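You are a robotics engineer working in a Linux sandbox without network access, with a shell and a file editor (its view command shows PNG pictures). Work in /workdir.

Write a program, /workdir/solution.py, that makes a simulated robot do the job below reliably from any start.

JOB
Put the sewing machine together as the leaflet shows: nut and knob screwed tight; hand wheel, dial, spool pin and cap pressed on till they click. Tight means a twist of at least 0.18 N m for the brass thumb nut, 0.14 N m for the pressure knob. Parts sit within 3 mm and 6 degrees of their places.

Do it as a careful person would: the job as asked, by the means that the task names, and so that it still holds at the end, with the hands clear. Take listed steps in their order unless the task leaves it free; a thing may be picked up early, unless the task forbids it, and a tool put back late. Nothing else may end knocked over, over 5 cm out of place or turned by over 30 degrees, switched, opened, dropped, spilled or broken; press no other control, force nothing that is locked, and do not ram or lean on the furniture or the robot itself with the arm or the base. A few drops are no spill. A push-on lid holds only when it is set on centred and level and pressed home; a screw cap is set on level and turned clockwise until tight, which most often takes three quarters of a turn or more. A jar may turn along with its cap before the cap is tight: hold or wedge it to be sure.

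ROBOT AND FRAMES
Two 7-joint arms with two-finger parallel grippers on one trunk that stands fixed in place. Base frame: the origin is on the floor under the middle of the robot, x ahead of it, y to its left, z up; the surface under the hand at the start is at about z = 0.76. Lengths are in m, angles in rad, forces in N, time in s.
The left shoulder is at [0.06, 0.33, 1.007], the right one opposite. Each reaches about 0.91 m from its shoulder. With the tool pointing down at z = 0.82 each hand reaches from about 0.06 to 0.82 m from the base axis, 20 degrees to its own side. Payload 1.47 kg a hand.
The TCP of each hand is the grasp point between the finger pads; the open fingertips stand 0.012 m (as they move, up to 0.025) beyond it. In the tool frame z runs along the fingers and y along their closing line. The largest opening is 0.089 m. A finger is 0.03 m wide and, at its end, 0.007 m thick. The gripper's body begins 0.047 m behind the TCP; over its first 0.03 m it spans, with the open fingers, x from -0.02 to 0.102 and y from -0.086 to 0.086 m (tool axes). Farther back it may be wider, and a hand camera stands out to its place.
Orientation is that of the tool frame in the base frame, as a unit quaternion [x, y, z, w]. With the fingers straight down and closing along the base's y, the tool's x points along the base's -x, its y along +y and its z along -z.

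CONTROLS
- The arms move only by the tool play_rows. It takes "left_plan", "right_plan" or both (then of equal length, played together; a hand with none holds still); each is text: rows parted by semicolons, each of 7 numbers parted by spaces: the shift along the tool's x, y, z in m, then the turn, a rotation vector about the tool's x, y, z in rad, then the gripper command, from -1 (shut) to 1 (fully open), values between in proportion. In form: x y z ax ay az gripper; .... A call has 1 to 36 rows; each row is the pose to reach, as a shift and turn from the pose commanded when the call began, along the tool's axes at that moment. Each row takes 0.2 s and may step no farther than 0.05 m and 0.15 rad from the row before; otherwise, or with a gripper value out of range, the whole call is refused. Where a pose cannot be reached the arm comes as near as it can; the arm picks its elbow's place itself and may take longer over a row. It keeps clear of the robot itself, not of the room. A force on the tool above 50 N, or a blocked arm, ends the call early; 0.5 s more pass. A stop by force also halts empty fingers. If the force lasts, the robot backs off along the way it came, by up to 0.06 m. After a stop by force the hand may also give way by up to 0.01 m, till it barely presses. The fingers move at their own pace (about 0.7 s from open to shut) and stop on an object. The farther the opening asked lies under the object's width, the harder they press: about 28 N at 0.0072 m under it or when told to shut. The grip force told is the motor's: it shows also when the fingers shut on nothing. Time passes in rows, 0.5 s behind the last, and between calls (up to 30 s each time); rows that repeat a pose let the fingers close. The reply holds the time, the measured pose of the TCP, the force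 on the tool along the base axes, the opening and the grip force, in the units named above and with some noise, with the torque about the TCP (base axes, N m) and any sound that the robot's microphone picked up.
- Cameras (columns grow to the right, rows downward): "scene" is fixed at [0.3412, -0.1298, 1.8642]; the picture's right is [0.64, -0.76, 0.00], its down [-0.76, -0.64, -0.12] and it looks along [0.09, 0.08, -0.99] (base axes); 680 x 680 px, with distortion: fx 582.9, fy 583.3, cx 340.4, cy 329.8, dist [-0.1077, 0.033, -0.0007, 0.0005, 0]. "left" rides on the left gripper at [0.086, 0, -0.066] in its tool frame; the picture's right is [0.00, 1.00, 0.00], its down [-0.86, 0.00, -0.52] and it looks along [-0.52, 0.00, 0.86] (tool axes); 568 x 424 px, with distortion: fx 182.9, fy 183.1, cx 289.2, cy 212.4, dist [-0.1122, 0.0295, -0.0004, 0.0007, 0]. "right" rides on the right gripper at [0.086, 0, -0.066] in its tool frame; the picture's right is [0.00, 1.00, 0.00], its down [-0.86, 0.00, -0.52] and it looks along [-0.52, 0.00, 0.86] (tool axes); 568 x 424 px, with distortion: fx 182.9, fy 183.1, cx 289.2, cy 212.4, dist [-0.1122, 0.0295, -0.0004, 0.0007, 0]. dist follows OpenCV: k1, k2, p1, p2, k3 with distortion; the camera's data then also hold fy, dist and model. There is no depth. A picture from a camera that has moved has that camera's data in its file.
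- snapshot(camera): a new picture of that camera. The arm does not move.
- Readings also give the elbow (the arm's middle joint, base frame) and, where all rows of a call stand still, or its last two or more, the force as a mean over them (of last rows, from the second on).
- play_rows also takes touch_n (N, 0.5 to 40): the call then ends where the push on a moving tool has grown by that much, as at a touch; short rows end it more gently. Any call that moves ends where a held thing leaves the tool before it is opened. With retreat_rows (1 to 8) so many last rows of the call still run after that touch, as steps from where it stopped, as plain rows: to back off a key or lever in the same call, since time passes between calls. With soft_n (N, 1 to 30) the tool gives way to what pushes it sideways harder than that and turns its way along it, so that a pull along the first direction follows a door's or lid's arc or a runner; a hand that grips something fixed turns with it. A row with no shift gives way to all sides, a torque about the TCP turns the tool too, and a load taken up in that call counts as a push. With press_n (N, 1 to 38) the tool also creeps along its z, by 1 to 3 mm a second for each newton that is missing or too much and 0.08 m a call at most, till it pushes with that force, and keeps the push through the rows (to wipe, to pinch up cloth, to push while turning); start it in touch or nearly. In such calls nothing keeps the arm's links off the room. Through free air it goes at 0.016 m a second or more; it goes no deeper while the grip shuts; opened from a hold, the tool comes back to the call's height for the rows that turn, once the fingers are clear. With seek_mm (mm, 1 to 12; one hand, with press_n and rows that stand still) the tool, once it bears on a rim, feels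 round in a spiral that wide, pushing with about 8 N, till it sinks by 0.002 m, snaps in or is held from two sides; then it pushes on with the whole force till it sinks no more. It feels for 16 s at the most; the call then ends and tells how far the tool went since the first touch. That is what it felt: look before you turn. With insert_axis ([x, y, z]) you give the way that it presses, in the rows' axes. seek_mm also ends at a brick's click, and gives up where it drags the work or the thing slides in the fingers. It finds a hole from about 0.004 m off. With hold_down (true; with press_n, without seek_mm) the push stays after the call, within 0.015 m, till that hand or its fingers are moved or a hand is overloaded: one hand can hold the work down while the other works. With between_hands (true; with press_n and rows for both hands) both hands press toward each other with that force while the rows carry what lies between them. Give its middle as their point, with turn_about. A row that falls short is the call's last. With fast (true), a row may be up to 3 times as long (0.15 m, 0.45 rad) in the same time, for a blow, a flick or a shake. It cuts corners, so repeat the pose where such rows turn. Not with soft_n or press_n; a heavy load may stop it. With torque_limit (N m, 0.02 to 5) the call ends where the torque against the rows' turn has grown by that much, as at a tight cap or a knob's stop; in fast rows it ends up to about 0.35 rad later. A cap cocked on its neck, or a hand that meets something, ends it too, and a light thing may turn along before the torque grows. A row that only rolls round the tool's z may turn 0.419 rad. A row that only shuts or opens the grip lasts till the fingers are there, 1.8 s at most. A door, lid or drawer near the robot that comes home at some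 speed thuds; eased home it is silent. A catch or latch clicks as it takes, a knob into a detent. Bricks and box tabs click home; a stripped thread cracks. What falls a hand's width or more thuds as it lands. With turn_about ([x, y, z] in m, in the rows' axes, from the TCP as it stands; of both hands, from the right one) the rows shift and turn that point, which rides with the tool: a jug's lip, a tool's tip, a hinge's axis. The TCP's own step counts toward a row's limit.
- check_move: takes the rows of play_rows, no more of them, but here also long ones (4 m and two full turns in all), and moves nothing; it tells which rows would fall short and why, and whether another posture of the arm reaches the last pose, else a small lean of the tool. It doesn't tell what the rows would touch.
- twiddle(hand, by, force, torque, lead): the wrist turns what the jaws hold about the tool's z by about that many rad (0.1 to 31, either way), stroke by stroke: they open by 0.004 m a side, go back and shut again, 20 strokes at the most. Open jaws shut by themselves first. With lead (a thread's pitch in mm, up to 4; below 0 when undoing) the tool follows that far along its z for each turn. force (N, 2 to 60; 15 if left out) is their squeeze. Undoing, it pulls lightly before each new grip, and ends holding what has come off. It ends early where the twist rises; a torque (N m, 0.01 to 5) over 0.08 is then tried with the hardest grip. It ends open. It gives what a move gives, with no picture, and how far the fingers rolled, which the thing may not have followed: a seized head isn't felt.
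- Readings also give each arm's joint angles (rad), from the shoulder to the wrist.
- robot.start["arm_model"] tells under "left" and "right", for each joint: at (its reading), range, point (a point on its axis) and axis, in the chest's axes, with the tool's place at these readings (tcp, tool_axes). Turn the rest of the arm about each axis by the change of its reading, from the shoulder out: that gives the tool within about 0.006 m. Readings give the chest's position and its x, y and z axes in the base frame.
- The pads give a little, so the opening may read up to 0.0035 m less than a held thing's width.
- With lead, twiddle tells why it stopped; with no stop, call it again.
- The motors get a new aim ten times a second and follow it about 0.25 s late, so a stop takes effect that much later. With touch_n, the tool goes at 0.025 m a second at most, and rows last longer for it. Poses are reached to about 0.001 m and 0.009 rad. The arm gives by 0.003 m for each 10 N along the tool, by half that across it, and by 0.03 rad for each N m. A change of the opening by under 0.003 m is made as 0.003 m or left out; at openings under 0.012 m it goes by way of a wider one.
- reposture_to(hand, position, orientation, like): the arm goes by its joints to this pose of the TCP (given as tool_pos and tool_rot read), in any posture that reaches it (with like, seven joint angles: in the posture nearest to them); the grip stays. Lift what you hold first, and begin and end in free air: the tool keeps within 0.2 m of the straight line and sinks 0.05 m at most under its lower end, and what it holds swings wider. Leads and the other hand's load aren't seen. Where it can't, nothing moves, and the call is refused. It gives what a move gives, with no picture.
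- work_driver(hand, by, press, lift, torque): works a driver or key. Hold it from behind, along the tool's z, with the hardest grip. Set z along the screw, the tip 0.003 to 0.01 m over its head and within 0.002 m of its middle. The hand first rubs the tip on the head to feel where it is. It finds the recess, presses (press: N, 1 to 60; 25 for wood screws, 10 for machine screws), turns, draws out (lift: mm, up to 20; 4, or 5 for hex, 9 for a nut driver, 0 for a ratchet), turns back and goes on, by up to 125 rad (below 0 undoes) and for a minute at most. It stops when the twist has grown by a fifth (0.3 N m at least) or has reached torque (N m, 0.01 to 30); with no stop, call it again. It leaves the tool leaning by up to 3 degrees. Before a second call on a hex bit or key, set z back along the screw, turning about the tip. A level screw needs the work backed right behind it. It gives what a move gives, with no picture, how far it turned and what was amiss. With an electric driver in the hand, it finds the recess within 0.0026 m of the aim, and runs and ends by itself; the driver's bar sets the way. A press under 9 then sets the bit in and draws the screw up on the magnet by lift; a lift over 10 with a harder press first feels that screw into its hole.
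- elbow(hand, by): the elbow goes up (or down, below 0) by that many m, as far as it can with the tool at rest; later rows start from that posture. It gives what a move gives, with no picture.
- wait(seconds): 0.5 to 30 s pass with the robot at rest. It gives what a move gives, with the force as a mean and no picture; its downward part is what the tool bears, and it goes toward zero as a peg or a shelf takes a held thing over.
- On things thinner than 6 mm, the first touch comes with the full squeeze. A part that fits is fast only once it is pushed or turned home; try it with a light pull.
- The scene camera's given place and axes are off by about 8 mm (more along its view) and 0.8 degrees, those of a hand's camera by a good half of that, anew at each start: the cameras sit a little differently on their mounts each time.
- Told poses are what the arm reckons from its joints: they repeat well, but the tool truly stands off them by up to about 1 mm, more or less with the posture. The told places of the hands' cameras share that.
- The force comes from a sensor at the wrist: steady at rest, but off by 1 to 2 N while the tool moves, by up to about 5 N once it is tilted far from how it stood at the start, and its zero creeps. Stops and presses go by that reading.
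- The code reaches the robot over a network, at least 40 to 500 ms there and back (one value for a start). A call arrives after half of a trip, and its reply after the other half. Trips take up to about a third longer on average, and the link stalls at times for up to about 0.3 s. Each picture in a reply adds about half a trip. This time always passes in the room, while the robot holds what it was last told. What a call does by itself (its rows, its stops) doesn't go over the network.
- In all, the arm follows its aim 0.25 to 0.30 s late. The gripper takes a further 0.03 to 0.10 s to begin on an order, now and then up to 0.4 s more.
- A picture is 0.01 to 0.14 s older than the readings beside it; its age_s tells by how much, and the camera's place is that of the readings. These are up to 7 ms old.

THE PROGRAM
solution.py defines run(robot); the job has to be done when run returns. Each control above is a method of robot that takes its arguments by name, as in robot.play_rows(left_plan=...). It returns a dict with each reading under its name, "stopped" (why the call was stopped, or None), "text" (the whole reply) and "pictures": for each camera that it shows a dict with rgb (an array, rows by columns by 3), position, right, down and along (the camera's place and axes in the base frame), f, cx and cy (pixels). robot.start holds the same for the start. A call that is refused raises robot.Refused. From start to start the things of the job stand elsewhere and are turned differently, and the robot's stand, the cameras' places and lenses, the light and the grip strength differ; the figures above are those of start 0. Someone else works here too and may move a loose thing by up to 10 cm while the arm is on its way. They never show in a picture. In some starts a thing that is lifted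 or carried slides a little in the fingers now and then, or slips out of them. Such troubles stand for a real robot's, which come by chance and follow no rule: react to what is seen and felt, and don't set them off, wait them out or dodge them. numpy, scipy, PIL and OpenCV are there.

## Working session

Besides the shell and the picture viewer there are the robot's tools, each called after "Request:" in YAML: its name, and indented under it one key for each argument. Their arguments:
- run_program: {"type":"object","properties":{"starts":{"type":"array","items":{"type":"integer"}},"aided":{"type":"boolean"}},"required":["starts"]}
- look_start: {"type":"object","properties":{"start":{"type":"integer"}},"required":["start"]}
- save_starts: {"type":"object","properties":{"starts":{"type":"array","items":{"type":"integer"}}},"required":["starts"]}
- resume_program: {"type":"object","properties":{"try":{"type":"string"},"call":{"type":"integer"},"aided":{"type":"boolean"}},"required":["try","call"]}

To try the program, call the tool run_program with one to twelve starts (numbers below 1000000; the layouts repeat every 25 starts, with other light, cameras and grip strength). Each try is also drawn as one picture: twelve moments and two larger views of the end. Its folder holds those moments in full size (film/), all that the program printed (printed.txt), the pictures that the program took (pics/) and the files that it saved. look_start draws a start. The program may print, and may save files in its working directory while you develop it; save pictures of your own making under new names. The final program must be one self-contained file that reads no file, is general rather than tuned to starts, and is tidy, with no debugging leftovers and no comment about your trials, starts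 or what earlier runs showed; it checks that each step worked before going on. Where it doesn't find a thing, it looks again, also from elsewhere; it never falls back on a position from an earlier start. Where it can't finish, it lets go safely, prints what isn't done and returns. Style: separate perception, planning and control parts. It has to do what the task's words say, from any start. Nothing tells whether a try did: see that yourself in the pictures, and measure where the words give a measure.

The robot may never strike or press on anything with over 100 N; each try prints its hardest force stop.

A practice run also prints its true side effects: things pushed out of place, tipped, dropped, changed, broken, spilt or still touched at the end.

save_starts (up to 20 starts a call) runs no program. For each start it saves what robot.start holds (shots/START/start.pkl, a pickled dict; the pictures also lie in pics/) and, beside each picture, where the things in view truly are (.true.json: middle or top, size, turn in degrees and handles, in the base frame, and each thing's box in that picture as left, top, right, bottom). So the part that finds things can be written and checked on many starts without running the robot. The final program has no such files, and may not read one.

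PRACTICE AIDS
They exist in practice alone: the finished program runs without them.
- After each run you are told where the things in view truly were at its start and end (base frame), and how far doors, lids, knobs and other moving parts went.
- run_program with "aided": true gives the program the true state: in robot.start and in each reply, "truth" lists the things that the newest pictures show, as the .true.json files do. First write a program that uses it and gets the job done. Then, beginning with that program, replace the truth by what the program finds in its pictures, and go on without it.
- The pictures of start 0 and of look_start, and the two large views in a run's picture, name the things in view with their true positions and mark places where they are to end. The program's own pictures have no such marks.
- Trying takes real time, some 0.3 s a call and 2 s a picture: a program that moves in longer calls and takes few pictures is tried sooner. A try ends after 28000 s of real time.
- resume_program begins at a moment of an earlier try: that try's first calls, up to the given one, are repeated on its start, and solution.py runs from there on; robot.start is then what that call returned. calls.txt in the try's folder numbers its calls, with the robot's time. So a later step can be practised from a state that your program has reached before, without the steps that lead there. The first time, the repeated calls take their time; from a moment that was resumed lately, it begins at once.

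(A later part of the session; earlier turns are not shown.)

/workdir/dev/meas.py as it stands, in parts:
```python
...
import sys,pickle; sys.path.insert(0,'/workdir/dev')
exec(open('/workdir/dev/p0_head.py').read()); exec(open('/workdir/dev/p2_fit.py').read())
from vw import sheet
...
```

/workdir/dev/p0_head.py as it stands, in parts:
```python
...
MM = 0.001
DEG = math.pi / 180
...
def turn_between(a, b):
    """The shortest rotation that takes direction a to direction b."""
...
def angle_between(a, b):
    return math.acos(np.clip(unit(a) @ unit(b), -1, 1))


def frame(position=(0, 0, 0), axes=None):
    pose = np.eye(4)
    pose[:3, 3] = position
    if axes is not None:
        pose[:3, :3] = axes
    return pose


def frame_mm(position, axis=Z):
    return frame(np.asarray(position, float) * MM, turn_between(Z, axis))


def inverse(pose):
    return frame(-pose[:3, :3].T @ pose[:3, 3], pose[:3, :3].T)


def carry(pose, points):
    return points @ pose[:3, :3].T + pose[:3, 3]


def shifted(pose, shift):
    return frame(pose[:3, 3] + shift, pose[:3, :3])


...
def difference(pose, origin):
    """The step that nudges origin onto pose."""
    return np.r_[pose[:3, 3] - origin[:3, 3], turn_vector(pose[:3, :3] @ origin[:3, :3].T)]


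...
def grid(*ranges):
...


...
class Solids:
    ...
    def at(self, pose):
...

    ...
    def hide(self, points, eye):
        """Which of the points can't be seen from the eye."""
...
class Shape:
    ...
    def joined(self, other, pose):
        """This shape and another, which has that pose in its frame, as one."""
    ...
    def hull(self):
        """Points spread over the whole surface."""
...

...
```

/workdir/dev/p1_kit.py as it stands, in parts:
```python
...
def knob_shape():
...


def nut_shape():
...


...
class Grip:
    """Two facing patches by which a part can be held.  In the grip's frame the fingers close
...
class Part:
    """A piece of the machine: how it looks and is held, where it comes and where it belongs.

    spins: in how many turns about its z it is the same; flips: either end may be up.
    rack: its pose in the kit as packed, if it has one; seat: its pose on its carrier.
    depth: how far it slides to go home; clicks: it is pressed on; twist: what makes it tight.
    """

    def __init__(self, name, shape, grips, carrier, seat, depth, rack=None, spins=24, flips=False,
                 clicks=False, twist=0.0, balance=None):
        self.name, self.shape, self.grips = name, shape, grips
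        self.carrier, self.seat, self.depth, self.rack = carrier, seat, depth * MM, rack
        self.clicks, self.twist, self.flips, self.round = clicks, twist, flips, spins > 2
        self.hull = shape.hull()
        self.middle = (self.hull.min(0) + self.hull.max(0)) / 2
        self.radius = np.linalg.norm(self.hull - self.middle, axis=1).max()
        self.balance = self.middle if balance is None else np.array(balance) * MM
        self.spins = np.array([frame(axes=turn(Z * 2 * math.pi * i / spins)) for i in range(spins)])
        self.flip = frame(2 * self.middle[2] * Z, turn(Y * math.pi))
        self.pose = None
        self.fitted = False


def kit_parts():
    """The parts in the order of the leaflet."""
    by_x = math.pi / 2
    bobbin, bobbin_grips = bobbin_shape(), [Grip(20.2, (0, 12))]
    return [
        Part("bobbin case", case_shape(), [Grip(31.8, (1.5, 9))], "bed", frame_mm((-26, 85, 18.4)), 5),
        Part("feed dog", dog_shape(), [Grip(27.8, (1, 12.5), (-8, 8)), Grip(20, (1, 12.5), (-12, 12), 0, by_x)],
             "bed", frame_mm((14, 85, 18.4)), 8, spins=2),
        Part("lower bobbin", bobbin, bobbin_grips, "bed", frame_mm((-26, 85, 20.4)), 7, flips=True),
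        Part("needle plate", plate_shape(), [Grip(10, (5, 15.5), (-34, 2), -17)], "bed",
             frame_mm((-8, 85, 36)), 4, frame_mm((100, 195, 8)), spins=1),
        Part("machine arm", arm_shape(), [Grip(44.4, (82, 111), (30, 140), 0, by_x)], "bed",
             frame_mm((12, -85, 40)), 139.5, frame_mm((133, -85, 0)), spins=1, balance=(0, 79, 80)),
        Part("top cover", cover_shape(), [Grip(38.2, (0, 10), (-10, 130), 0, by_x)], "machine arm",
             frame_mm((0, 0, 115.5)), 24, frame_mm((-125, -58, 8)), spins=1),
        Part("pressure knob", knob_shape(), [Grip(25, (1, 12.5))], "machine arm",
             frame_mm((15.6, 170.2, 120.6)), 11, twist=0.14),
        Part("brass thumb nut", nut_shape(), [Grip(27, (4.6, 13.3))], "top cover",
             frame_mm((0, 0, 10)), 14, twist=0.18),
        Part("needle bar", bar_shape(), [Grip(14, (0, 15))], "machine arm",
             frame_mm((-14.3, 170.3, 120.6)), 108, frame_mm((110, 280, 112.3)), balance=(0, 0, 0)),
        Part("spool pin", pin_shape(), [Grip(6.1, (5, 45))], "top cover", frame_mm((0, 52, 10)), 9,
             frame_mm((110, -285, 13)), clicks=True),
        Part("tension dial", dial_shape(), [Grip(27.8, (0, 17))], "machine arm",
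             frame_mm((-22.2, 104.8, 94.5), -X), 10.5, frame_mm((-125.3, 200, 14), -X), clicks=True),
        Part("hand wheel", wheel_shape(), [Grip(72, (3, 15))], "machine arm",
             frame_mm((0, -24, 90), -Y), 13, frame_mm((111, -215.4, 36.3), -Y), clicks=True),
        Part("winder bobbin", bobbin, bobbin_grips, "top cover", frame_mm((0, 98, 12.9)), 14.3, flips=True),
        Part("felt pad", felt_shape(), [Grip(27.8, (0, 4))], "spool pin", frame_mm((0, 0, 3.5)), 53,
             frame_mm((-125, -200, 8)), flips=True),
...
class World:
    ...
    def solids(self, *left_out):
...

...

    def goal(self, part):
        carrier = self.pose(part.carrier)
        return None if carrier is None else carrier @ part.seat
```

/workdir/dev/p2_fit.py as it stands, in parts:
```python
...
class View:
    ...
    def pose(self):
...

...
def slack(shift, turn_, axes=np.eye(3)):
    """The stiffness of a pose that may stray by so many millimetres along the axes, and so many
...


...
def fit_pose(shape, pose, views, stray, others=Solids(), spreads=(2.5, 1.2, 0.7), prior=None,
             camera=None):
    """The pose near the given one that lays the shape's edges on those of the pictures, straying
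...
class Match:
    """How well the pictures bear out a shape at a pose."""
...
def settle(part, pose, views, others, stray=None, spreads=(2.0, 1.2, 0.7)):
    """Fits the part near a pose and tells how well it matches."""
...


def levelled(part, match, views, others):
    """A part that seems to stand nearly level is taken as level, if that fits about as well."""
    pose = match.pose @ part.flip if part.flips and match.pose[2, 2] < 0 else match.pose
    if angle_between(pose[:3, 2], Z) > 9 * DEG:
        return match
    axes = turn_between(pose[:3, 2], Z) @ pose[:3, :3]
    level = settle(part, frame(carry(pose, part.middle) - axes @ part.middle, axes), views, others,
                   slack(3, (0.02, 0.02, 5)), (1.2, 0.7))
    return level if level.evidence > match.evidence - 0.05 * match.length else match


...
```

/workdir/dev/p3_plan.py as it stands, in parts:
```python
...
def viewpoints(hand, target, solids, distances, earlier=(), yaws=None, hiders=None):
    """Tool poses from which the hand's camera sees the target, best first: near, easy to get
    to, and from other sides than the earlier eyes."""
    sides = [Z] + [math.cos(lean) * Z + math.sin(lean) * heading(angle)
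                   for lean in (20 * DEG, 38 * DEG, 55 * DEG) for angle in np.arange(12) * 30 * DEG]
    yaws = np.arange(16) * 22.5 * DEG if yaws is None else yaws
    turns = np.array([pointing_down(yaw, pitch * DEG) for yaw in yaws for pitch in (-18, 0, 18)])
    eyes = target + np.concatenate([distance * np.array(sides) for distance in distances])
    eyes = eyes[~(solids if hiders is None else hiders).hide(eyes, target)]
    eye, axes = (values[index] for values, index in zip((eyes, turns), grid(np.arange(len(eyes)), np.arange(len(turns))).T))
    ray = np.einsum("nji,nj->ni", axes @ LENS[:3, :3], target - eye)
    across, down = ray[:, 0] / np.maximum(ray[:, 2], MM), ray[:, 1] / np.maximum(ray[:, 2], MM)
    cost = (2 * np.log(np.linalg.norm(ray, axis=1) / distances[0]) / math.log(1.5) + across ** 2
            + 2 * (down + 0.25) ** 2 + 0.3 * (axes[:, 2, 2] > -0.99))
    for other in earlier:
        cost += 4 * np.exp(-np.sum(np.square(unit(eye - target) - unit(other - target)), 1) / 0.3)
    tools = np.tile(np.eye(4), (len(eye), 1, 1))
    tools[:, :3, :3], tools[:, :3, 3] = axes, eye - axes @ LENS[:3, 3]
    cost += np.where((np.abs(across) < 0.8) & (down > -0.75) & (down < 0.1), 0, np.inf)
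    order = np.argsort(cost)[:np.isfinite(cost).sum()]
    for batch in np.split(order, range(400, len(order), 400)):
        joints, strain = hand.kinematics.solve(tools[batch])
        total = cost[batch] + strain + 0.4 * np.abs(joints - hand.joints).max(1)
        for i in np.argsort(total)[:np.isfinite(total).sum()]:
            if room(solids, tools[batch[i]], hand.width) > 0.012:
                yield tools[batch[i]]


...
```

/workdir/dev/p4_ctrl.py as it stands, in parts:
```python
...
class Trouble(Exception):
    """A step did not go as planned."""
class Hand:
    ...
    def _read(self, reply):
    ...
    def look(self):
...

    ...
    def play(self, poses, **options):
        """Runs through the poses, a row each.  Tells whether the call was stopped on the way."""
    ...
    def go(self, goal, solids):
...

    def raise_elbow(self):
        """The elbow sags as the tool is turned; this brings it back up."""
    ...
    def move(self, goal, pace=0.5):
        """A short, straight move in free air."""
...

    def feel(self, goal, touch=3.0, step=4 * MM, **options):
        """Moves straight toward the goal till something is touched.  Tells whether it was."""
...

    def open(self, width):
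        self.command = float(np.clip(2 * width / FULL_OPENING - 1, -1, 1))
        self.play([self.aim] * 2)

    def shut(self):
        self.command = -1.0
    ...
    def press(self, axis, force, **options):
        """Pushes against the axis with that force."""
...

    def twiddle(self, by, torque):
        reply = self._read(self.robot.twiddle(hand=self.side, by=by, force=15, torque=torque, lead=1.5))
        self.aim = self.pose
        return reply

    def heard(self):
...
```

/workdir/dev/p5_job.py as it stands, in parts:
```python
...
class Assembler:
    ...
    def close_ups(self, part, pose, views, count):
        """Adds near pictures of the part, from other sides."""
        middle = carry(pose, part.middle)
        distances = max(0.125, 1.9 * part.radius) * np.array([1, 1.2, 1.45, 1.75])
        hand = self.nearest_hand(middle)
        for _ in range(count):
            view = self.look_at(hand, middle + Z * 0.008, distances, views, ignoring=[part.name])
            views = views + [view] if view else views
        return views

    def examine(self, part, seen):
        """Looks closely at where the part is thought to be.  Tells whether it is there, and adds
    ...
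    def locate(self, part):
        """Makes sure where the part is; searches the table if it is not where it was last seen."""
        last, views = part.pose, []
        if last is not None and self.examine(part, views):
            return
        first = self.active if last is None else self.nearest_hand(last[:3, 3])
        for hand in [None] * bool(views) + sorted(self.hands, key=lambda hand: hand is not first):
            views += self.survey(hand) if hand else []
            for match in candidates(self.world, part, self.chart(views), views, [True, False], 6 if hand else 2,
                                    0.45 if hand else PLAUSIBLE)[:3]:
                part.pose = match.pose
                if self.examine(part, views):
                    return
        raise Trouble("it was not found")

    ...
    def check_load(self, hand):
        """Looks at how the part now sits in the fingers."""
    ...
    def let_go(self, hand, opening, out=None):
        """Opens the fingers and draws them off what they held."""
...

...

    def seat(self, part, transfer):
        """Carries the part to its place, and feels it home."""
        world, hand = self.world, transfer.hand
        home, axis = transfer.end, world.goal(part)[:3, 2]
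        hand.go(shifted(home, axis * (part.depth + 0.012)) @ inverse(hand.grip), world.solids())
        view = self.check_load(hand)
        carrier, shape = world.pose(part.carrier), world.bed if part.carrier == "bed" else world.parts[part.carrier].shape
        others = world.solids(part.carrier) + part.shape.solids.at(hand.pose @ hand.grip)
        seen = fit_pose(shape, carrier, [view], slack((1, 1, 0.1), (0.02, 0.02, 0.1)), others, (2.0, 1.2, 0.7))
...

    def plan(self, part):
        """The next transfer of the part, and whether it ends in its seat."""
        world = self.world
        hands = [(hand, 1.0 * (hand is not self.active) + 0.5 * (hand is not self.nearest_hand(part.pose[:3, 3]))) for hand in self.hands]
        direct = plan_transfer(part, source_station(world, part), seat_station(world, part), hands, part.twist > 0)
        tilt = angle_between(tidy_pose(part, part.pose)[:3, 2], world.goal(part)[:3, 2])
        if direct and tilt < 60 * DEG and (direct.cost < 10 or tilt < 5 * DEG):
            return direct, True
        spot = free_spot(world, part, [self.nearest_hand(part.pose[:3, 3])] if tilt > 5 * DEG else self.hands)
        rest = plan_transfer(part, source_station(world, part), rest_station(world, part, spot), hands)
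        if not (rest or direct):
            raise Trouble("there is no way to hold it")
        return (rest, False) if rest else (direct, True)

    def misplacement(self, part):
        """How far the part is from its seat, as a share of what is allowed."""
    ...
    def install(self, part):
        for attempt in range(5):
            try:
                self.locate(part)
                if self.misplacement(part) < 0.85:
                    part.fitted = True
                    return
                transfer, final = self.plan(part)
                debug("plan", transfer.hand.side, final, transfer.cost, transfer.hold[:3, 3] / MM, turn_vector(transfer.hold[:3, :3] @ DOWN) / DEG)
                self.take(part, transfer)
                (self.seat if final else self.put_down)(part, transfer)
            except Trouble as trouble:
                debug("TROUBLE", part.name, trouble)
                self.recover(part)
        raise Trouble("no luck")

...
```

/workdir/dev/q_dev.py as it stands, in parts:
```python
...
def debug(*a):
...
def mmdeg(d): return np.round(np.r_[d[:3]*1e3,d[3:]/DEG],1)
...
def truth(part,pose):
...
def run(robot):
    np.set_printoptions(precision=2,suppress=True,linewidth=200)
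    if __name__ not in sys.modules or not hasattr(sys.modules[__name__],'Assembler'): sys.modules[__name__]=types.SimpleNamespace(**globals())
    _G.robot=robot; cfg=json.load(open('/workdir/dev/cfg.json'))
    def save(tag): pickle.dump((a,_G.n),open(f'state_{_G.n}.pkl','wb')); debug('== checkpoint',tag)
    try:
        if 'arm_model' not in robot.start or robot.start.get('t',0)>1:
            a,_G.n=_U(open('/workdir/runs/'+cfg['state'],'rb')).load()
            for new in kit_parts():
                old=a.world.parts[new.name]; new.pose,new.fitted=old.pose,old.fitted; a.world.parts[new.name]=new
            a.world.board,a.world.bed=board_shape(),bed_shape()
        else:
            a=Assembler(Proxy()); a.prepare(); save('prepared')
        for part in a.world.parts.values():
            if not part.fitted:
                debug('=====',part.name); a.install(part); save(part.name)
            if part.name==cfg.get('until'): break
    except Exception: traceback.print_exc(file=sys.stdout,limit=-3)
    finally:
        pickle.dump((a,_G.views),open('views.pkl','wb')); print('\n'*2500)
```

View /tmp/a.png

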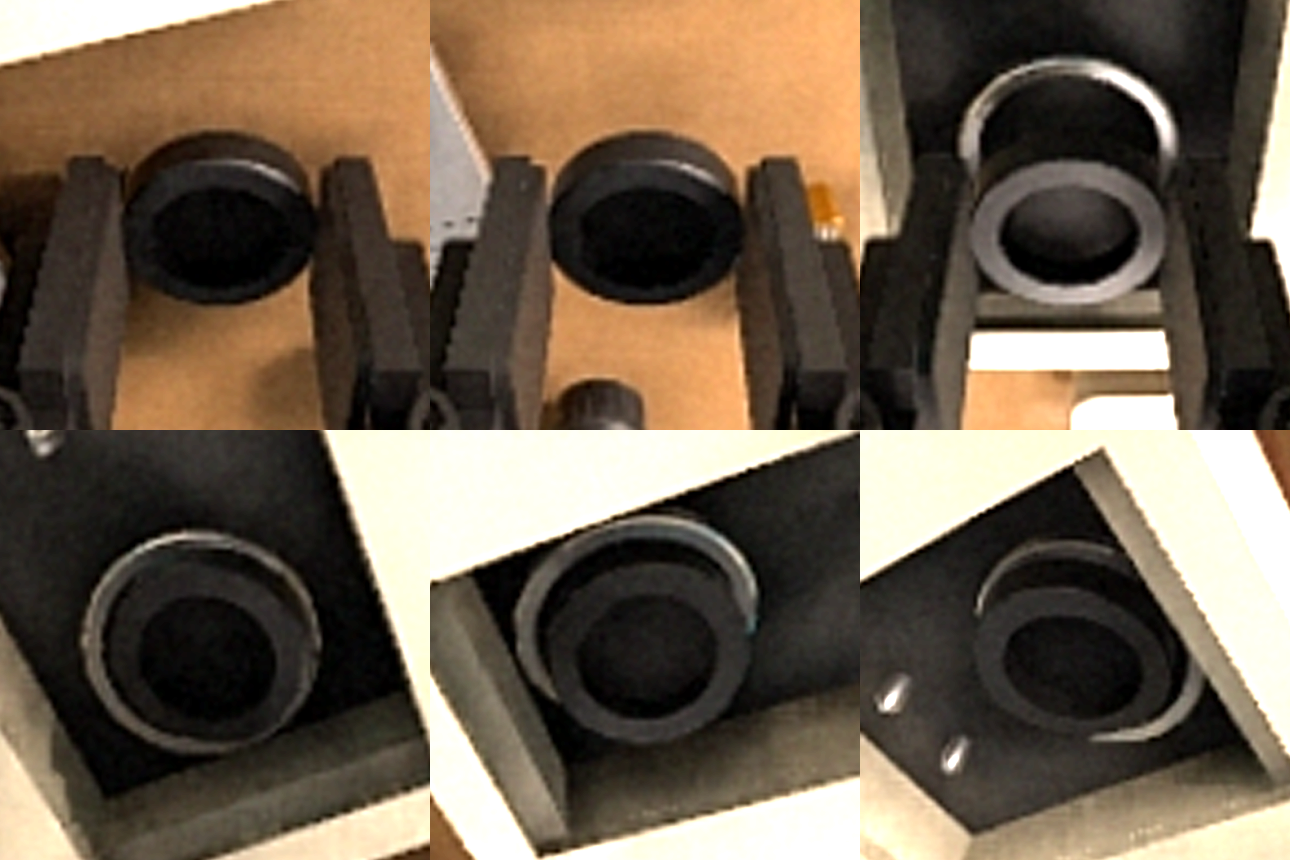

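```bash
cd /workdir/dev; python - <<'EOF'
s=open('p1_kit.py').read()
s=s.replace('''    depth: how far it slides to go home; clicks: it is pressed on; twist: what makes it tight.
''','''    depth: how far it slides to go home; clicks: it is pressed on; twist: what makes it tight;
    thread: the pitch and length of its thread.
''').replace("clicks=False, twist=0.0, balance=None):","clicks=False, twist=0.0, thread=(0.0, 0.0), balance=None):")
s=s.replace("        self.hull = shape.hull()\n","        self.pitch, self.thread = np.array(thread) * MM\n        self.hull = shape.hull()\n")
a=s.index('        Part("pressure knob"'); b=s.index('        Part("needle bar"')
s=s[:a]+'''        Part("brass thumb nut", nut_shape(), [Grip(27, (4.6, 13.3))], "top cover",
             frame_mm((0, 0, 10.3)), 14, twist=0.18, thread=(1.25, 8)),
        Part("pressure knob", knob_shape(), [Grip(25, (1, 12.5))], "machine arm",
             frame_mm((15.6, 170.2, 120.6)), 11, twist=0.14, thread=(1.0, 6)),
'''+s[b:]
s=s.replace('''bobbin, bobbin_grips, "bed", frame_mm((-26, 85, 20.4)), 7, flips=True)''','''bobbin, bobbin_grips, "bobbin case", frame_mm((0, 0, 2.4)), 7, flips=True)''')
s=s.replace('''    def goal(self, part):''','''    def machine(self):
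        """The bed and all that has been fitted to it, as one shape in the kit's frame."""
        shape = self.bed
        for part in self.parts.values():
            if part.fitted:
                shape = shape.joined(part.shape, inverse(self.kit) @ part.pose)
        return shape

    def goal(self, part):''')
open('p1_kit.py','w').write(s)

s=open('p2_fit.py').read()
s=s.replace("    if angle_between(pose[:3, 2], Z) > 9 * DEG:\n","    if angle_between(pose[:3, 2], Z) > 9 * DEG or part.radius > 0.07:\n")
open('p2_fit.py','w').write(s)

s=open('p3_plan.py').read()
s=s.replace("    eyes = eyes[~(solids if hiders is None else hiders).hide(eyes, target)]\n","    hidden = (solids if hiders is None else hiders).hide(eyes, target)\n    eyes = eyes[hidden == hidden.all()]\n")
s=s.replace("grid(np.arange(len(eyes)), np.arange(len(turns))).T))","grid(range(len(eyes)), range(len(turns))).T))")
open('p3_plan.py','w').write(s)

s=open('p4_ctrl.py').read()
s=s.replace("        self.play([self.aim] * 2)\n\n    def shut","        self.play([self.aim] * (4 if self.holding() else 2))\n\n    def holding(self):\n        return self.reply[self.side + '_grasp_force'] > 3\n\n    def shut")
s=s.replace('''    def twiddle(self, by, torque):
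        reply = self._read(self.robot.twiddle(hand=self.side, by=by, force=15, torque=torque, lead=1.5))
''','''    def twiddle(self, by, torque, pitch):
        reply = self._read(self.robot.twiddle(hand=self.side, by=by, force=15, torque=torque, lead=pitch / MM))
''')
open('p4_ctrl.py','w').write(s)

s=open('p5_job.py').read()
s=s.replace("        middle = carry(pose, part.middle)\n        distances","        middle = carry(pose, part.balance)\n        distances")
a=s.index('    def seat(self, part, transfer):'); b=s.index('    def plan(self, part):')
s=s[:a]+'''    def line_up(self, part, transfer):
        """Carries the part to just before its place.  Returns the tool's pose with the part home."""
        world, hand = self.world, transfer.hand
        axis = world.goal(part)[:3, 2]
        hand.go(shifted(transfer.end, axis * (part.depth + 0.012)) @ inverse(hand.grip), world.solids())
        view = self.check_load(hand)
        machine, load = world.machine(), part.shape.solids.at(hand.pose @ hand.grip)
        match = Match(machine, fit_pose(machine, world.kit, [view], slack((0.7, 0.7, 0.1), 0.01), load, (2.0, 1.2, 0.7)), [view], load)
        debug("machine", match.grade, match.length, mmdeg(difference(match.pose, world.kit)))
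        home = match.pose @ inverse(world.kit) @ transfer.end @ inverse(hand.grip)
        hand.move(shifted(home, axis * (part.depth + 0.004)), 0.3)
        return home

    def slide_home(self, part, hand, home, axis):
        """Feels the part onto its seat, or as far as its thread or catch."""
        short = part.thread + 1.5 * MM if part.twist else (4.5 * MM if part.clicks else 1.5 * MM)
        left, seeks = (hand.pose[:3, 3] - home[:3, 3]) @ axis, 0
        while left > short:
            before = left
            touched = hand.feel(shifted(hand.aim, -axis * (left + 4 * MM)), 4.0, 2 * MM)
            left = (hand.pose[:3, 3] - home[:3, 3]) @ axis
            debug("felt", touched, left / MM, mmdeg(difference(hand.pose, home)), hand.force)
            if left > short and before - left < MM:
                seeks += 1
                if seeks > 2:
                    raise Trouble("it would not go in")
                hand.press(axis, 8, seek_mm=2 + 2 * seeks)
                left = (hand.pose[:3, 3] - home[:3, 3]) @ axis
                debug("seek", left / MM, mmdeg(difference(hand.pose, home)), hand.force, hand.reply["stopped"])

    def press_home(self, part, hand, home, axis):
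        for force in (8, 14, 20, 27, 34):
            hand.press(axis, force)
            debug("press", force, (hand.pose[:3, 3] - home[:3, 3]) @ axis / MM, mmdeg(difference(hand.pose, home)), hand.force, hand.heard())
            if "click" in hand.heard():
                break
        hand.play([hand.pose] * 2)

    def screw_tight(self, part, hand):
        """Turns the part down its thread till the twist rises."""
        hand.load, part.pose = None, hand.pose @ hand.grip
        start, turned = hand.pose, 0.0
        for _ in range(8):
            reply = hand.twiddle(9, 1.5 * part.twist, part.pitch)
            turned += reply["fingers rolled"]
            debug("twiddle", turned, mmdeg(difference(hand.pose, start)), reply["stopped"], hand.heard())
            if reply["stopped"]:
                break
            sunk = min(turned / (2 * math.pi) * part.pitch, part.thread)
            axes = turn_between(hand.pose[:3, 2], start[:3, 2]) @ hand.pose[:3, :3]
            hand.move(frame(start[:3, 3] + sunk * start[:3, 2], axes), 0.3)
            hand.raise_elbow()
        part.pose = self.world.goal(part)

    def seat(self, part, transfer):
        hand, axis = transfer.hand, self.world.goal(part)[:3, 2]
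        home = self.line_up(part, transfer)
        self.slide_home(part, hand, home, axis)
        if part.clicks:
            self.press_home(part, hand, home, axis)
        match = settle(part, hand.pose @ hand.grip, [hand.look()], self.world.solids(), slack(1, 4))
        debug("seated", match.grade, match.length, mmdeg(difference(match.pose, transfer.end)), truth(part, match.pose))
        if part.twist:
            self.screw_tight(part, hand)
        self.let_go(hand, transfer.leave_opening)

    def refresh(self, views):
        """The parts that carry others have some play; this follows them in new pictures."""
        for part in self.world.parts.values():
            if part.fitted and part.name in ("machine arm", "top cover"):
                match = settle(part, part.pose, views, self.world.solids(part.name), slack(0.5, 0.3), (1.5, 1.0, 0.7))
                debug("refresh", part.name, match.grade, match.length, mmdeg(difference(match.pose, part.pose)), truth(part, match.pose))
                part.pose = match.pose

'''+s[b:]
s=s.replace('''        if last is not None and self.examine(part, views):
            return
''','''        if last is not None and self.examine(part, views):
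            return views
''').replace('''                if self.examine(part, views):
                    return
''','''                if self.examine(part, views):
                    return views
''').replace('''                self.locate(part)
                if self.misplacement(part) < 0.85:
''','''                views = self.locate(part)
                if np.linalg.norm(part.pose[:3, 3] - self.world.goal(part)[:3, 3]) < 0.02:
                    self.refresh(views)
                if self.misplacement(part) < 0.85:
''')
open('p5_job.py','w').write(s)
s=open('q_dev.py').read()
s=s.replace('''            for new in kit_parts():
                old=a.world.parts[new.name]; new.pose,new.fitted=old.pose,old.fitted; a.world.parts[new.name]=new
''','''            for new in kit_parts():
                old=a.world.parts.pop(new.name); new.pose,new.fitted=old.pose,old.fitted; a.world.parts[new.name]=new
''')
open('q_dev.py','w').write(s)
EOF
echo '{"until":null,"state":"014_start29/state_222.pkl"}' > cfg.json; ./build.sh q_dev.py
```

```text
2180 ../solution.py
```

Request:
resume_program:
  try: "014_start29"
  call: 222
  aided: true

```text
start 29: the program ran to its end; ended at 1694 s after 301 calls; force stops 0; side effects: sm dial on the floor; picture: runs/018_start29/film.png
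truly, at the start (base frame, m): feed dog middle [0.631, 0.287, 0.777], turned 100.0 degrees; bobbin case middle [0.476, 0.142, 0.773], turned -11.0 degrees; pink bobbin middle [0.327, 0.281, 0.771], turned -118.0 degrees; pink bobbin middle [0.328, 0.151, 0.771], turned -27.0 degrees; needle plate middle [0.605, 0.145, 0.785], turned -90.0 degrees; machine arm middle [0.638, -0.051, 0.834], turned -90.0 degrees; top cover middle [0.38, -0.048, 0.79], turned -90.0 degrees; needle bar middle [0.615, 0.23, 0.836], turned -90.0 degrees; felt pad middle [0.38, -0.25, 0.779], turned -90.0 degrees; pink cotton reel middle [0.367, -0.348, 0.789], turned 21.0 degrees; brass thumb nut middle [0.406, -0.176, 0.776], turned 149.0 degrees; pressure knob middle [0.561, 0.323, 0.768], turned 117.0 degrees; hand wheel middle [0.616, -0.268, 0.805], turned -180.0 degrees; tension dial middle [0.375, 0.15, 0.783], turned -90.0 degrees; spool pin middle [0.615, -0.335, 0.805], turned -90.0 degrees; spool cap middle [0.31, -0.099, 0.766], turned -153.0 degrees
truly, at the end (base frame, m): pink bobbin middle [0.327, 0.281, 0.77], turned -119.0 degrees; needle plate middle [0.5, 0.034, 0.813], turned -90.0 degrees; machine arm middle [0.52, -0.051, 0.874], turned -89.0 degrees; top cover middle [0.519, -0.076, 0.937], turned -89.0 degrees; needle bar middle [0.502, 0.034, 0.883], turned -103.0 degrees; felt pad middle [0.38, -0.25, 0.779], turned -90.0 degrees; pink cotton reel middle [0.367, -0.348, 0.789], turned 21.0 degrees; brass thumb nut middle [0.52, -0.135, 0.941], turned -99.0 degrees; pressure knob middle [0.532, 0.035, 0.938], turned -53.0 degrees; hand wheel middle [0.616, -0.268, 0.805], turned -180.0 degrees; spool pin middle [0.519, -0.084, 0.959], turned 89.0 degrees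; spool cap middle [0.31, -0.099, 0.766], turned -153.0 degrees; machine bed middle [0.508, -0.05, 0.859], turned -90.0 degrees; brown work board middle [0.506, -0.05, 0.82], turned -90.0 degrees; handwritten list middle [0.744, 0.427, 0.76], its own corners [[0.617, 0.441, 0.76], [0.688, 0.312, 0.76], [0.872, 0.412, 0.76], [0.801, 0.542, 0.76]], 100% lying open; crumpled tissue middle [0.968, 0.221, 0.768], its own corners [[0.96, 0.245, 0.76], [0.95, 0.209, 0.76], [0.976, 0.201, 0.76], [0.991, 0.237, 0.76]], 56% lying open
truly, parts that move: blue door tag turns from -35 (shut) to 35 (open) degrees: -0 at the start, -0 to -0 on the way, -0 at the end; door key turns from -35 (shut) to 35 (open) degrees: 0 at the start, 0 to 0 on the way, 0 at the end; bead loop turns from -35 (shut) to 35 (open) degrees: 0 at the start, 0 to 0 on the way, 0 at the end
```

```bash
cd /workdir/runs/018_start29; grep -v '^$\|elbow\|^left\|^right\|^chest\|at grasp\|gripped' printed.txt | cut -c1-190 | head -150
```

```text
[222 t0 c1] ===== brass thumb nut
[226 t556 c2] examine brass thumb nut 2 0.73 0.73 0.8 477.7 at [ 406.4 -175.8  777.2] tilt 0.0 ERR [0.4 0.2 1.2] true tilt 0
[226 t556 c2] misplacement brass thumb nut [-109.53  -41.79 -164.44] 0.02
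[226 t556 c2] plan right True 0.6 [-0.01  0.   29.21] [0. 0. 0.]
[230 t567 c3] hover 0.73 188.5 [-0.3 -0.2 -0.   0.   0.  -0. ] at [ 406.1 -176.   777.2] tilt 0.0 ERR [0.1 0.  1.2] true tilt 0
[234 t575 c3] shut 26.7 27.0 [ 0.9  -0.33 -0.42] [ 0.3 -0.3 -0.2  0.1 -0.2 -0. ]
[237 t578 c3] load 26.7 0.71 210.24 [-0.  -0.1 -0.2  0.1 -1.   0. ] at [ 406.7 -175.7  812.4] tilt 1.1 ERR [0.7 0.3 1.4] true tilt 0
[240 t591 c4] load 26.7 0.75 207.85 [ 0.   0.   0.3 -0.2  1.4  0. ] at [ 515.8 -134.6  966.7] tilt 1.4 ERR [-0.2  0.4  0.7] true tilt 1
[240 t591 c4] machine 0.78 1130.96 [ 0.4 -0.4 -0.1 -0.  -0.   0. ]
[242 t596 c4] felt True 8.33 [ 0.4 -0.1  8.3  0.1 -0.3 -0.2] [ 1.1 -0.5  0.1]
[243 t596 c5] seated 0.79 207.41 [ 0.9 -1.1  8.  -0.7 -0.4 -0.1] at [ 516.8 -135.   949.6] tilt 0.8 ERR [-0.2  0.   0.6] true tilt 0
[244 t634 c5] twiddle 9.01 [-0.2 -0.6 -1.4  0.  -0.6 23.9] None 
[246 t673 c5] twiddle 18.01 [-0.4 -0.4 -3.2  0.3 -0.7 48.6] None 
[248 t713 c5] twiddle 27.02 [-0.  -0.5 -4.4  0.7 -0.1 72.6] None 
[250 t753 c5] twiddle 36.02 [ 0.5 -0.6 -5.4  0.5 -0.3 97.2] None 
[252 t779 c5] twiddle 38.9 [ -0.1  -0.8  -6.7   0.6  -0.6 157.9] the twist at the wrist rose to the torque asked for 
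[258 t788 c5] examine brass thumb nut 2 0.76 0.76 0.83 471.72 at [ 517.1 -134.6  942.4] tilt 0.0 ERR [0.1 0.4 1.4] true tilt 0
[258 t788 c6] refresh machine arm 0.74 307.45 [ 0.4  0.2  2.7  0.5 -0.2 -0. ] at [517.1 -50.5 878.1] tilt 0.5 ERR [-1.9  1.5  4.1] true tilt 0
[258 t788 c6] refresh top cover 0.82 547.62 [ 0.4 -1.3  1.   0.1 -0.   0.1] at [517.  -75.3 939.1] tilt 0.1 ERR [-0.   0.7  2.1] true tilt 0
[258 t788 c6] misplacement brass thumb nut [ 0.83  0.67 -0.3 ] 0.09
[258 t788 c6] == checkpoint brass thumb nut
[258 t788 c6] ===== pressure knob
[267 t814 c7] examine pressure knob 3 0.72 0.66 0.89 633.63 at [560.3 323.9 768.9] tilt 0.0 ERR [-0.7  0.9  0.9] true tilt 0
[267 t814 c7] misplacement pressure knob [  27.35  288.99 -172.84] 0.5
[267 t814 c8] plan left True 0.63 [-0.01  0.   28.48] [0. 0. 0.]
[272 t829 c8] hover 0.66 173.01 [-0.1  0.2  0.  -0.  -0.  -0. ] at [560.3 324.  768.9] tilt 0.0 ERR [-0.7  1.   0.9] true tilt 0
[276 t836 c8] shut 24.8 25.0 [ 0.18 -0.47  0.38] [ 0.2  0.1 -0.1  0.1 -0.1  0.3]
[279 t839 c9] load 24.8 0.59 165.64 [-0.2 -0.   0.   0.1 -0.8  0. ] at [560.6 323.8 804. ] tilt 1.1 ERR [-0.4  0.8  0. ] true tilt 0
[282 t853 c10] load 24.8 0.61 164.43 [-0.1 -0.   0.2 -0.   0.8  0. ] at [532.9  35.1 963.6] tilt 0.3 ERR [-0.1  1.1 -0.4] true tilt 0
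[282 t853 c10] machine 0.76 1318.26 [-0.4  0.3 -0.2 -0.  -0.  -0. ]
[284 t858 c10] felt True 2.04 [ 0.2  0.5  2.   0.1  0.1 -0.3] [ 0.2 -0.3  0.6]
[285 t858 c11] seated 0.57 159.33 [-0.   1.   2.  -0.5 -1.5 -0.3] at [532.8  36.  943.7] tilt 1.7 ERR [-0.2  2.  -0.3] true tilt 0
[286 t898 c11] twiddle 9.01 [-0.2  0.2 -0.8  0.1 -0.6 29.1] None 
[288 t929 c11] twiddle 18.01 [  -0.1    0.1   -2.4    0.2   -0.2 -121.6] None 
[290 t968 c11] twiddle 27.02 [  0.3  -0.2  -3.7   0.3   0.6 -92.2] None 
[292 t1007 c11] twiddle 36.02 [ -0.3  -0.   -4.8   0.2   1.  -65.2] None 
[294 t1031 c11] twiddle 37.96 [-0.6  0.3 -4.9  0.3  0.3 58.9] the twist at the wrist rose to the torque asked for 
[303 t1049 c12] examine pressure knob 3 0.67 0.6 0.84 571.52 at [532.5  35.  938.2] tilt 0.0 ERR [-0.5  1.   0.2] true tilt 0
[303 t1049 c12] refresh machine arm 0.68 1329.8 [-0.1 -1.9 -0.6 -0.8 -0.2 -0. ] at [516.8 -51.5 876.2] tilt 0.5 ERR [-1.2  0.5  2.2] true tilt 0
[303 t1049 c12] refresh top cover 0.85 1389.13 [-0.7  0.2 -0.  -0.1  0.2  0.1] at [516.2 -75.1 938.9] tilt 0.2 ERR [-0.8  0.9  1.9] true tilt 0
[303 t1049 c12] misplacement pressure knob [-0.09  0.2  -0.52] 0.48
[303 t1049 c12] == checkpoint pressure knob
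[303 t1049 c12] ===== needle bar
[310 t1066 c15] examine needle bar 3 0.62 0.68 0.58 482.29 at [614.4 230.7 849.1] tilt 0.0 ERR [-0.6  0.7 13.1] true tilt 0
[310 t1066 c15] misplacement needle bar [111.45 195.84 -48.14] 0.48
[310 t1066 c17] plan left True 0.49 [ 0.    0.   29.07] [0. 0. 0.]
[313 t1074 c17] hover 0.53 132.39 [ 0.7  0.1 -0.   0.  -0.  -0. ] at [615.1 230.8 849. ] tilt 0.0 ERR [ 0.1  0.8 13. ] true tilt 0
[317 t1082 c17] shut 14.0 14.0 [ 0.24 -0.67  0.27] [ 0.5  0.3  0.2  0.3 -0.1  0.2]
[320 t1085 c18] load 14.0 0.61 205.35 [-0.   0.1  0.1 -0.6  0.4 -0. ] at [613.9 231.1 977.1] tilt 0.1 ERR [-0.1  1.1 13.1] true tilt 0
[322 t1089 c18] load 14.0 0.61 206.29 [ 0.1  0.1  0.1  0.   0.6 -0. ] at [ 502.    35.2 1016.6] tilt 0.9 ERR [-0.   1.2 13.6] true tilt 1
[322 t1089 c18] machine 0.78 1772.79 [ 0.3  0.2  0.   0.  -0.  -0. ]
[325 t1106 c18] felt True -0.48 [-0.2  0.3 -0.5 -0.1 -0.4 -0.1] [ 0.  -0.6  0.9]
[326 t1106 c18] seated 0.47 104.52 [ 0.4  0.6 -0.2  0.6  0.4 -0.1] at [503.1  35.7 897. ] tilt 0.2 ERR [ 0.1  1.7 13. ] true tilt 0
[334 t1122 c20] examine needle bar 3 0.66 0.72 0.6 523.08 at [502.8  35.3 896.4] tilt 0.0 ERR [-0.2  1.3 13.4] true tilt 0
[334 t1122 c20] refresh machine arm 0.73 992.24 [ 0.1 -0.1 -0.8 -0.1  0.2  0.1] at [516.9 -51.6 875.3] tilt 0.5 ERR [-1.1  0.4  1.3] true tilt 0
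[334 t1122 c20] refresh top cover 0.83 1415.59 [-0.1  0.  -0.2 -0.2  0.2 -0. ] at [516.2 -75.  938.5] tilt 0.5 ERR [-0.8  1.   1.5] true tilt 0
[334 t1122 c20] misplacement needle bar [-0.05  0.45  0.28] 0.48
[334 t1122 c20] == checkpoint needle bar
[334 t1122 c20] ===== spool pin
[341 t1144 c21] examine spool pin 2 0.77 0.71 0.96 352.98 at [ 615.3 -334.9  806.3] tilt 0.0 ERR [0.3 0.1 1.3] true tilt 0
[341 t1144 c21] misplacement spool pin [  98.96 -251.95 -152.37] 0.51
[341 t1144 c25] plan right True 0.06 [ 0.    0.   39.79] [0. 0. 0.]
[344 t1155 c26] hover 0.71 171.91 [-0.3  0.1  0.  -0.  -0.  -0. ] at [ 615.  -334.8  806.3] tilt 0.0 ERR [0.  0.2 1.3] true tilt 0
[348 t1163 c26] shut 5.9 6.1 [1.49 0.06 1.3 ] [ 0.7 -0.2  0.2  0.2  0.   0.4]
[351 t1165 c26] load 5.9 0.41 51.35 [ 0.1 -0.   0.1  0.   2.  -0. ] at [ 615.5 -336.1  835.5] tilt 2.7 ERR [ 0.5 -1.1  0.5] true tilt 0
[353 t1174 c27] load 5.9 0.4 64.23 [-0.  -0.  -0.1 -0.5 -1.8  0. ] at [517.2 -83.2 978.9] tilt 2.1 ERR [-0.8 -0.2  0.9] true tilt 3
[353 t1174 c27] machine 0.79 1988.71 [ 0.1 -0.3  0.1  0.  -0.  -0. ]
[355 t1179 c27] felt True 1.59 [-0.2 -0.1  1.6  0.   0.3 -0.1] [ 1.6 -0.1  1.4]
[356 t1182 c27] press 8 1.5 [ 0.6  0.3  1.5  0.  -0.  -0.1] [ 0.12 -1.14  7.1 ] 
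[357 t1185 c27] press 14 1.3 [ 0.8  0.5  1.3 -0.1 -0.  -0. ] [-1.61 -2.39 13.49] 
[358 t1188 c27] press 20 0.29 [ 0.3  0.2  0.3 -0.1 -0.1 -0. ] [-5.11 -4.64 19.42] 
[359 t1192 c27] press 27 -10.19 [  2.6   0.1 -10.2   0.1  -0.6  -0.1] [-3.07 -4.97 22.93] 
[360 t1195 c27] press 34 -10.99 [  2.9   0.  -11.    0.1  -0.7  -0.1] [-5.6  -7.18 33.07] 
[362 t1196 c27] seated 0.21 38.17 [  3.8   0.2 -11.2  -0.1   1.8  -0.1] at [520.8 -82.7 947.5] tilt 2.3 ERR [  3.8   0.3 -10.5] true tilt 0
[364 t1202 c27] TROUBLE spool pin the right hand did not get where it was sent
[373 t1219 c28] examine spool pin 3 0.69 0.55 1.0 531.38 at [517.2 -82.6 955.4] tilt 0.0 ERR [ 0.2  0.4 -3.6] true tilt 0
[373 t1219 c29] refresh machine arm 0.74 885.28 [ 0.9  0.9 -0.7  0.3  0.1 -0.1] at [517.9 -51.  875.1] tilt 0.2 ERR [-1.1  0.   1.1] true tilt 0
[373 t1219 c29] refresh top cover 0.81 1663.83 [ 1.1  0.2  0.   0.2 -0.2 -0.1] at [517.5 -74.9 938.8] tilt 0.2 ERR [0.5 0.1 1.8] true tilt 0
[373 t1219 c29] misplacement spool pin [-0.29  0.24 -3.53] 0.22
[373 t1219 c31] plan right True 0.06 [ 0.    0.   39.79] [0. 0. 0.]
[377 t1233 c31] hover 0.66 141.38 [-0.2 -0.2 -0.   0.  -0.   0. ] at [517.  -82.8 955.4] tilt 0.0 ERR [-0.   0.2 -3.6] true tilt 0
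[381 t1240 c31] shut 5.9 6.1 [1.12 0.   1.36] [ 0.1  0.1  0.3 -0.2  0.   0.1]
[384 t1243 c31] load 5.9 0.34 57.62 [-0.1 -0.  -4.  -0.  -6.8  0. ] at [517.1 -79.7 991. ] tilt 7.0 ERR [0.1 2.3 1. ] true tilt 0
[386 t1250 c32] load 5.9 0.37 58.48 [ 0.1  0.  -1.5  0.3 -1.4  0. ] at [518.8 -83.2 981.3] tilt 1.6 ERR [2.8 0.8 2.3] true tilt 7
[386 t1250 c32] machine 0.71 1908.79 [-0.1  0.1 -0.2  0.  -0.  -0. ]
[388 t1255 c32] felt True 4.92 [-0.7  0.2  4.9  0.2  0.1  0.2] [1.6 0.3 1.7]
[389 t1256 c32] felt True 4.61 [-1.1  0.3  4.6 -0.1 -0.3  0. ] [2.2 0.4 1.2]
[390 t1264 c32] seek 3.62 [-0.7 -0.6  3.6  0.6 -1.7 -0.4] [ 1.74 -1.25  8.77] stopped in row 12 (right hand): it sank and bears again, or is held from two sides; the commanded pose is now th
[391 t1267 c32] press 8 2.92 [-0.7 -0.6  2.9  0.7 -1.8 -0.2] [0.82 1.08 7.15] 
[392 t1270 c32] press 14 2.42 [-0.6 -0.5  2.4  0.7 -2.  -0.4] [-1.35  0.08 13.41] 
[393 t1274 c32] press 20 1.42 [ 0.2 -0.1  1.4  0.7 -2.4 -0.5] [-1.7  -1.38 19.18] 
[394 t1277 c32] press 27 0.72 [ 0.7 -0.2  0.7  1.  -2.6 -0.7] [-3.07 -2.82 26.17] 
[395 t1280 c32] press 34 -4.57 [ 2.  -0.3 -4.6  1.  -3.  -0.7] [-3.85 -3.77 31.73] 
[397 t1282 c32] seated 0.26 37.11 [ 3.5 -0.7 -4.7 -0.5 -3.5 -0.7] at [519.5 -83.3 954.2] tilt 3.3 ERR [ 1.5 -0.3 -3.8] true tilt 0
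[399 t1287 c32] TROUBLE spool pin the right hand did not get where it was sent
[405 t1296 c33] examine spool pin 2 0.72 0.61 0.99 392.24 at [517.3 -82.7 959.3] tilt 0.0 ERR [-0.7  0.3  0.3] true tilt 0
[405 t1296 c33] refresh machine arm 0.76 660.36 [-0.1  0.2  0.2 -0.  -0.2 -0.2] at [517.9 -50.8 875.2] tilt 0.3 ERR [-2.1  0.2  1.2] true tilt 0
[405 t1296 c33] refresh top cover 0.8 1073.67 [ 0.   0.2 -0.3  0.  -0.4 -0.1] at [517.5 -74.7 938.6] tilt 0.2 ERR [-0.5  0.3  1.6] true tilt 0
[405 t1296 c33] misplacement spool pin [-0.01  0.    0.57] 0.17
[405 t1296 c33] == checkpoint spool pin
[405 t1296 c33] ===== tension dial
[412 t1316 c34] examine tension dial 2 0.77 0.75 0.9 379.37 at [375.1 150.6 784.1] tilt 89.0 ERR [0.1 0.6 1.1] true tilt 90
[412 t1316 c34] misplacement tension dial [-116.24  180.44 -119.65] 1.47
[412 t1316 c36] plan left True 1.23 [-20.87   0.    16.4 ] [ -0. -90.  -0.]
[415 t1323 c36] hover 0.74 179.19 [ 0.2  0.2  0.  -0.   0.  -0. ] at [375.3 150.8 784.1] tilt 89.0 ERR [0.3 0.8 1.1] true tilt 90
[419 t1331 c36] shut 27.5 27.8 [ 0.4  -0.42 -0.03] [ 0.1 -0.4  0.3  0.1 -0.2 -0.1]
[422 t1334 c36] load 27.5 0.67 181.62 [ 0.6 -0.  -0.5  0.   1.2 -0.1] at [375.1 150.3 819.7] tilt 89.0 ERR [0.1 0.3 1.7] true tilt 90
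[424 t1338 c37] load 27.5 0.5 108.17 [-0.  -0.  -0.1  0.  -1.5 -0.1] at [469.2 -29.6 904.2] tilt 88.9 ERR [0.2 1.4 2.2] true tilt 91
[424 t1338 c37] machine 0.67 2333.18 [ 0.2  0.2 -0.  -0.  -0.   0. ]
[426 t1343 c37] felt True 8.34 [-8.3  0.4  0.5  0.1  0.2 -0. ] [-0.4  0.   0.9]
[427 t1344 c37] felt True 8.44 [-8.4  0.4  0.4  0.1  0.2 -0. ] [-0.2 -0.3  0.3]
[428 t1348 c37] seek 0.83 [-0.8  0.8  2.5  0.5  1.9 -0.7] [-5.21  0.2   1.72] stopped in row 12 (left hand): it sank and bears again, or is held from two sides; the commanded pose is now the
[429 t1351 c37] press 8 -0.07 [ 0.1  0.7  2.4  0.7  2.3 -0.9] [-7.45  2.45  2.33] 
[430 t1354 c37] press 14 -0.67 [ 0.7  0.7  2.6  0.9  2.5 -0.9] [-13.51   5.26   4.64] 
[431 t1358 c37] press 20 -4.27 [ 4.3  0.5  3.4  0.9  3.1 -1.1] [-18.86   7.74   7.64] 
[432 t1361 c37] press 27 -20.21 [20.2  0.7 10.3  0.5  2.8 -0.6] [-22.4    9.58  13.45] 
[433 t1364 c37] press 34 -70.97 [70.9  0.3 20.8  0.3  1.8  0.8] [-18.58   9.12  22.2 ] 
[435 t1366 c37] seated 0.32 183.69 [70.8  1.  20.9  0.2  3.6 -0.8] at [562.1 -28.8 924.9] tilt 86.7 ERR [0.1 1.2 0.9] true tilt 70
[437 t1371 c37] TROUBLE tension dial the left hand did not get where it was sent
[445 t1388 c40] examine tension dial 3 0.29 0.38 0.14 222.76 at [555.8 -33.  820.6] tilt 76.6 ERR [255.8 466.  806.6] true tilt 90
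[463 t1452 c85] TROUBLE tension dial it was not found
[483 t1531 c124] TROUBLE tension dial it was not found
[502 t1602 c155] TROUBLE tension dial it was not found
[521 t1670 c188] TROUBLE tension dial it was not found
Traceback (most recent call last):
  File "solution.py", line 2176, in run
    debug('=====',part.name); a.install(part); save(part.name)
                              ~~~~~~~~~^^^^^^
  File "solution.py", line 2107, in install
    raise Trouble("no luck")
<run_path>.Trouble: no luck
```

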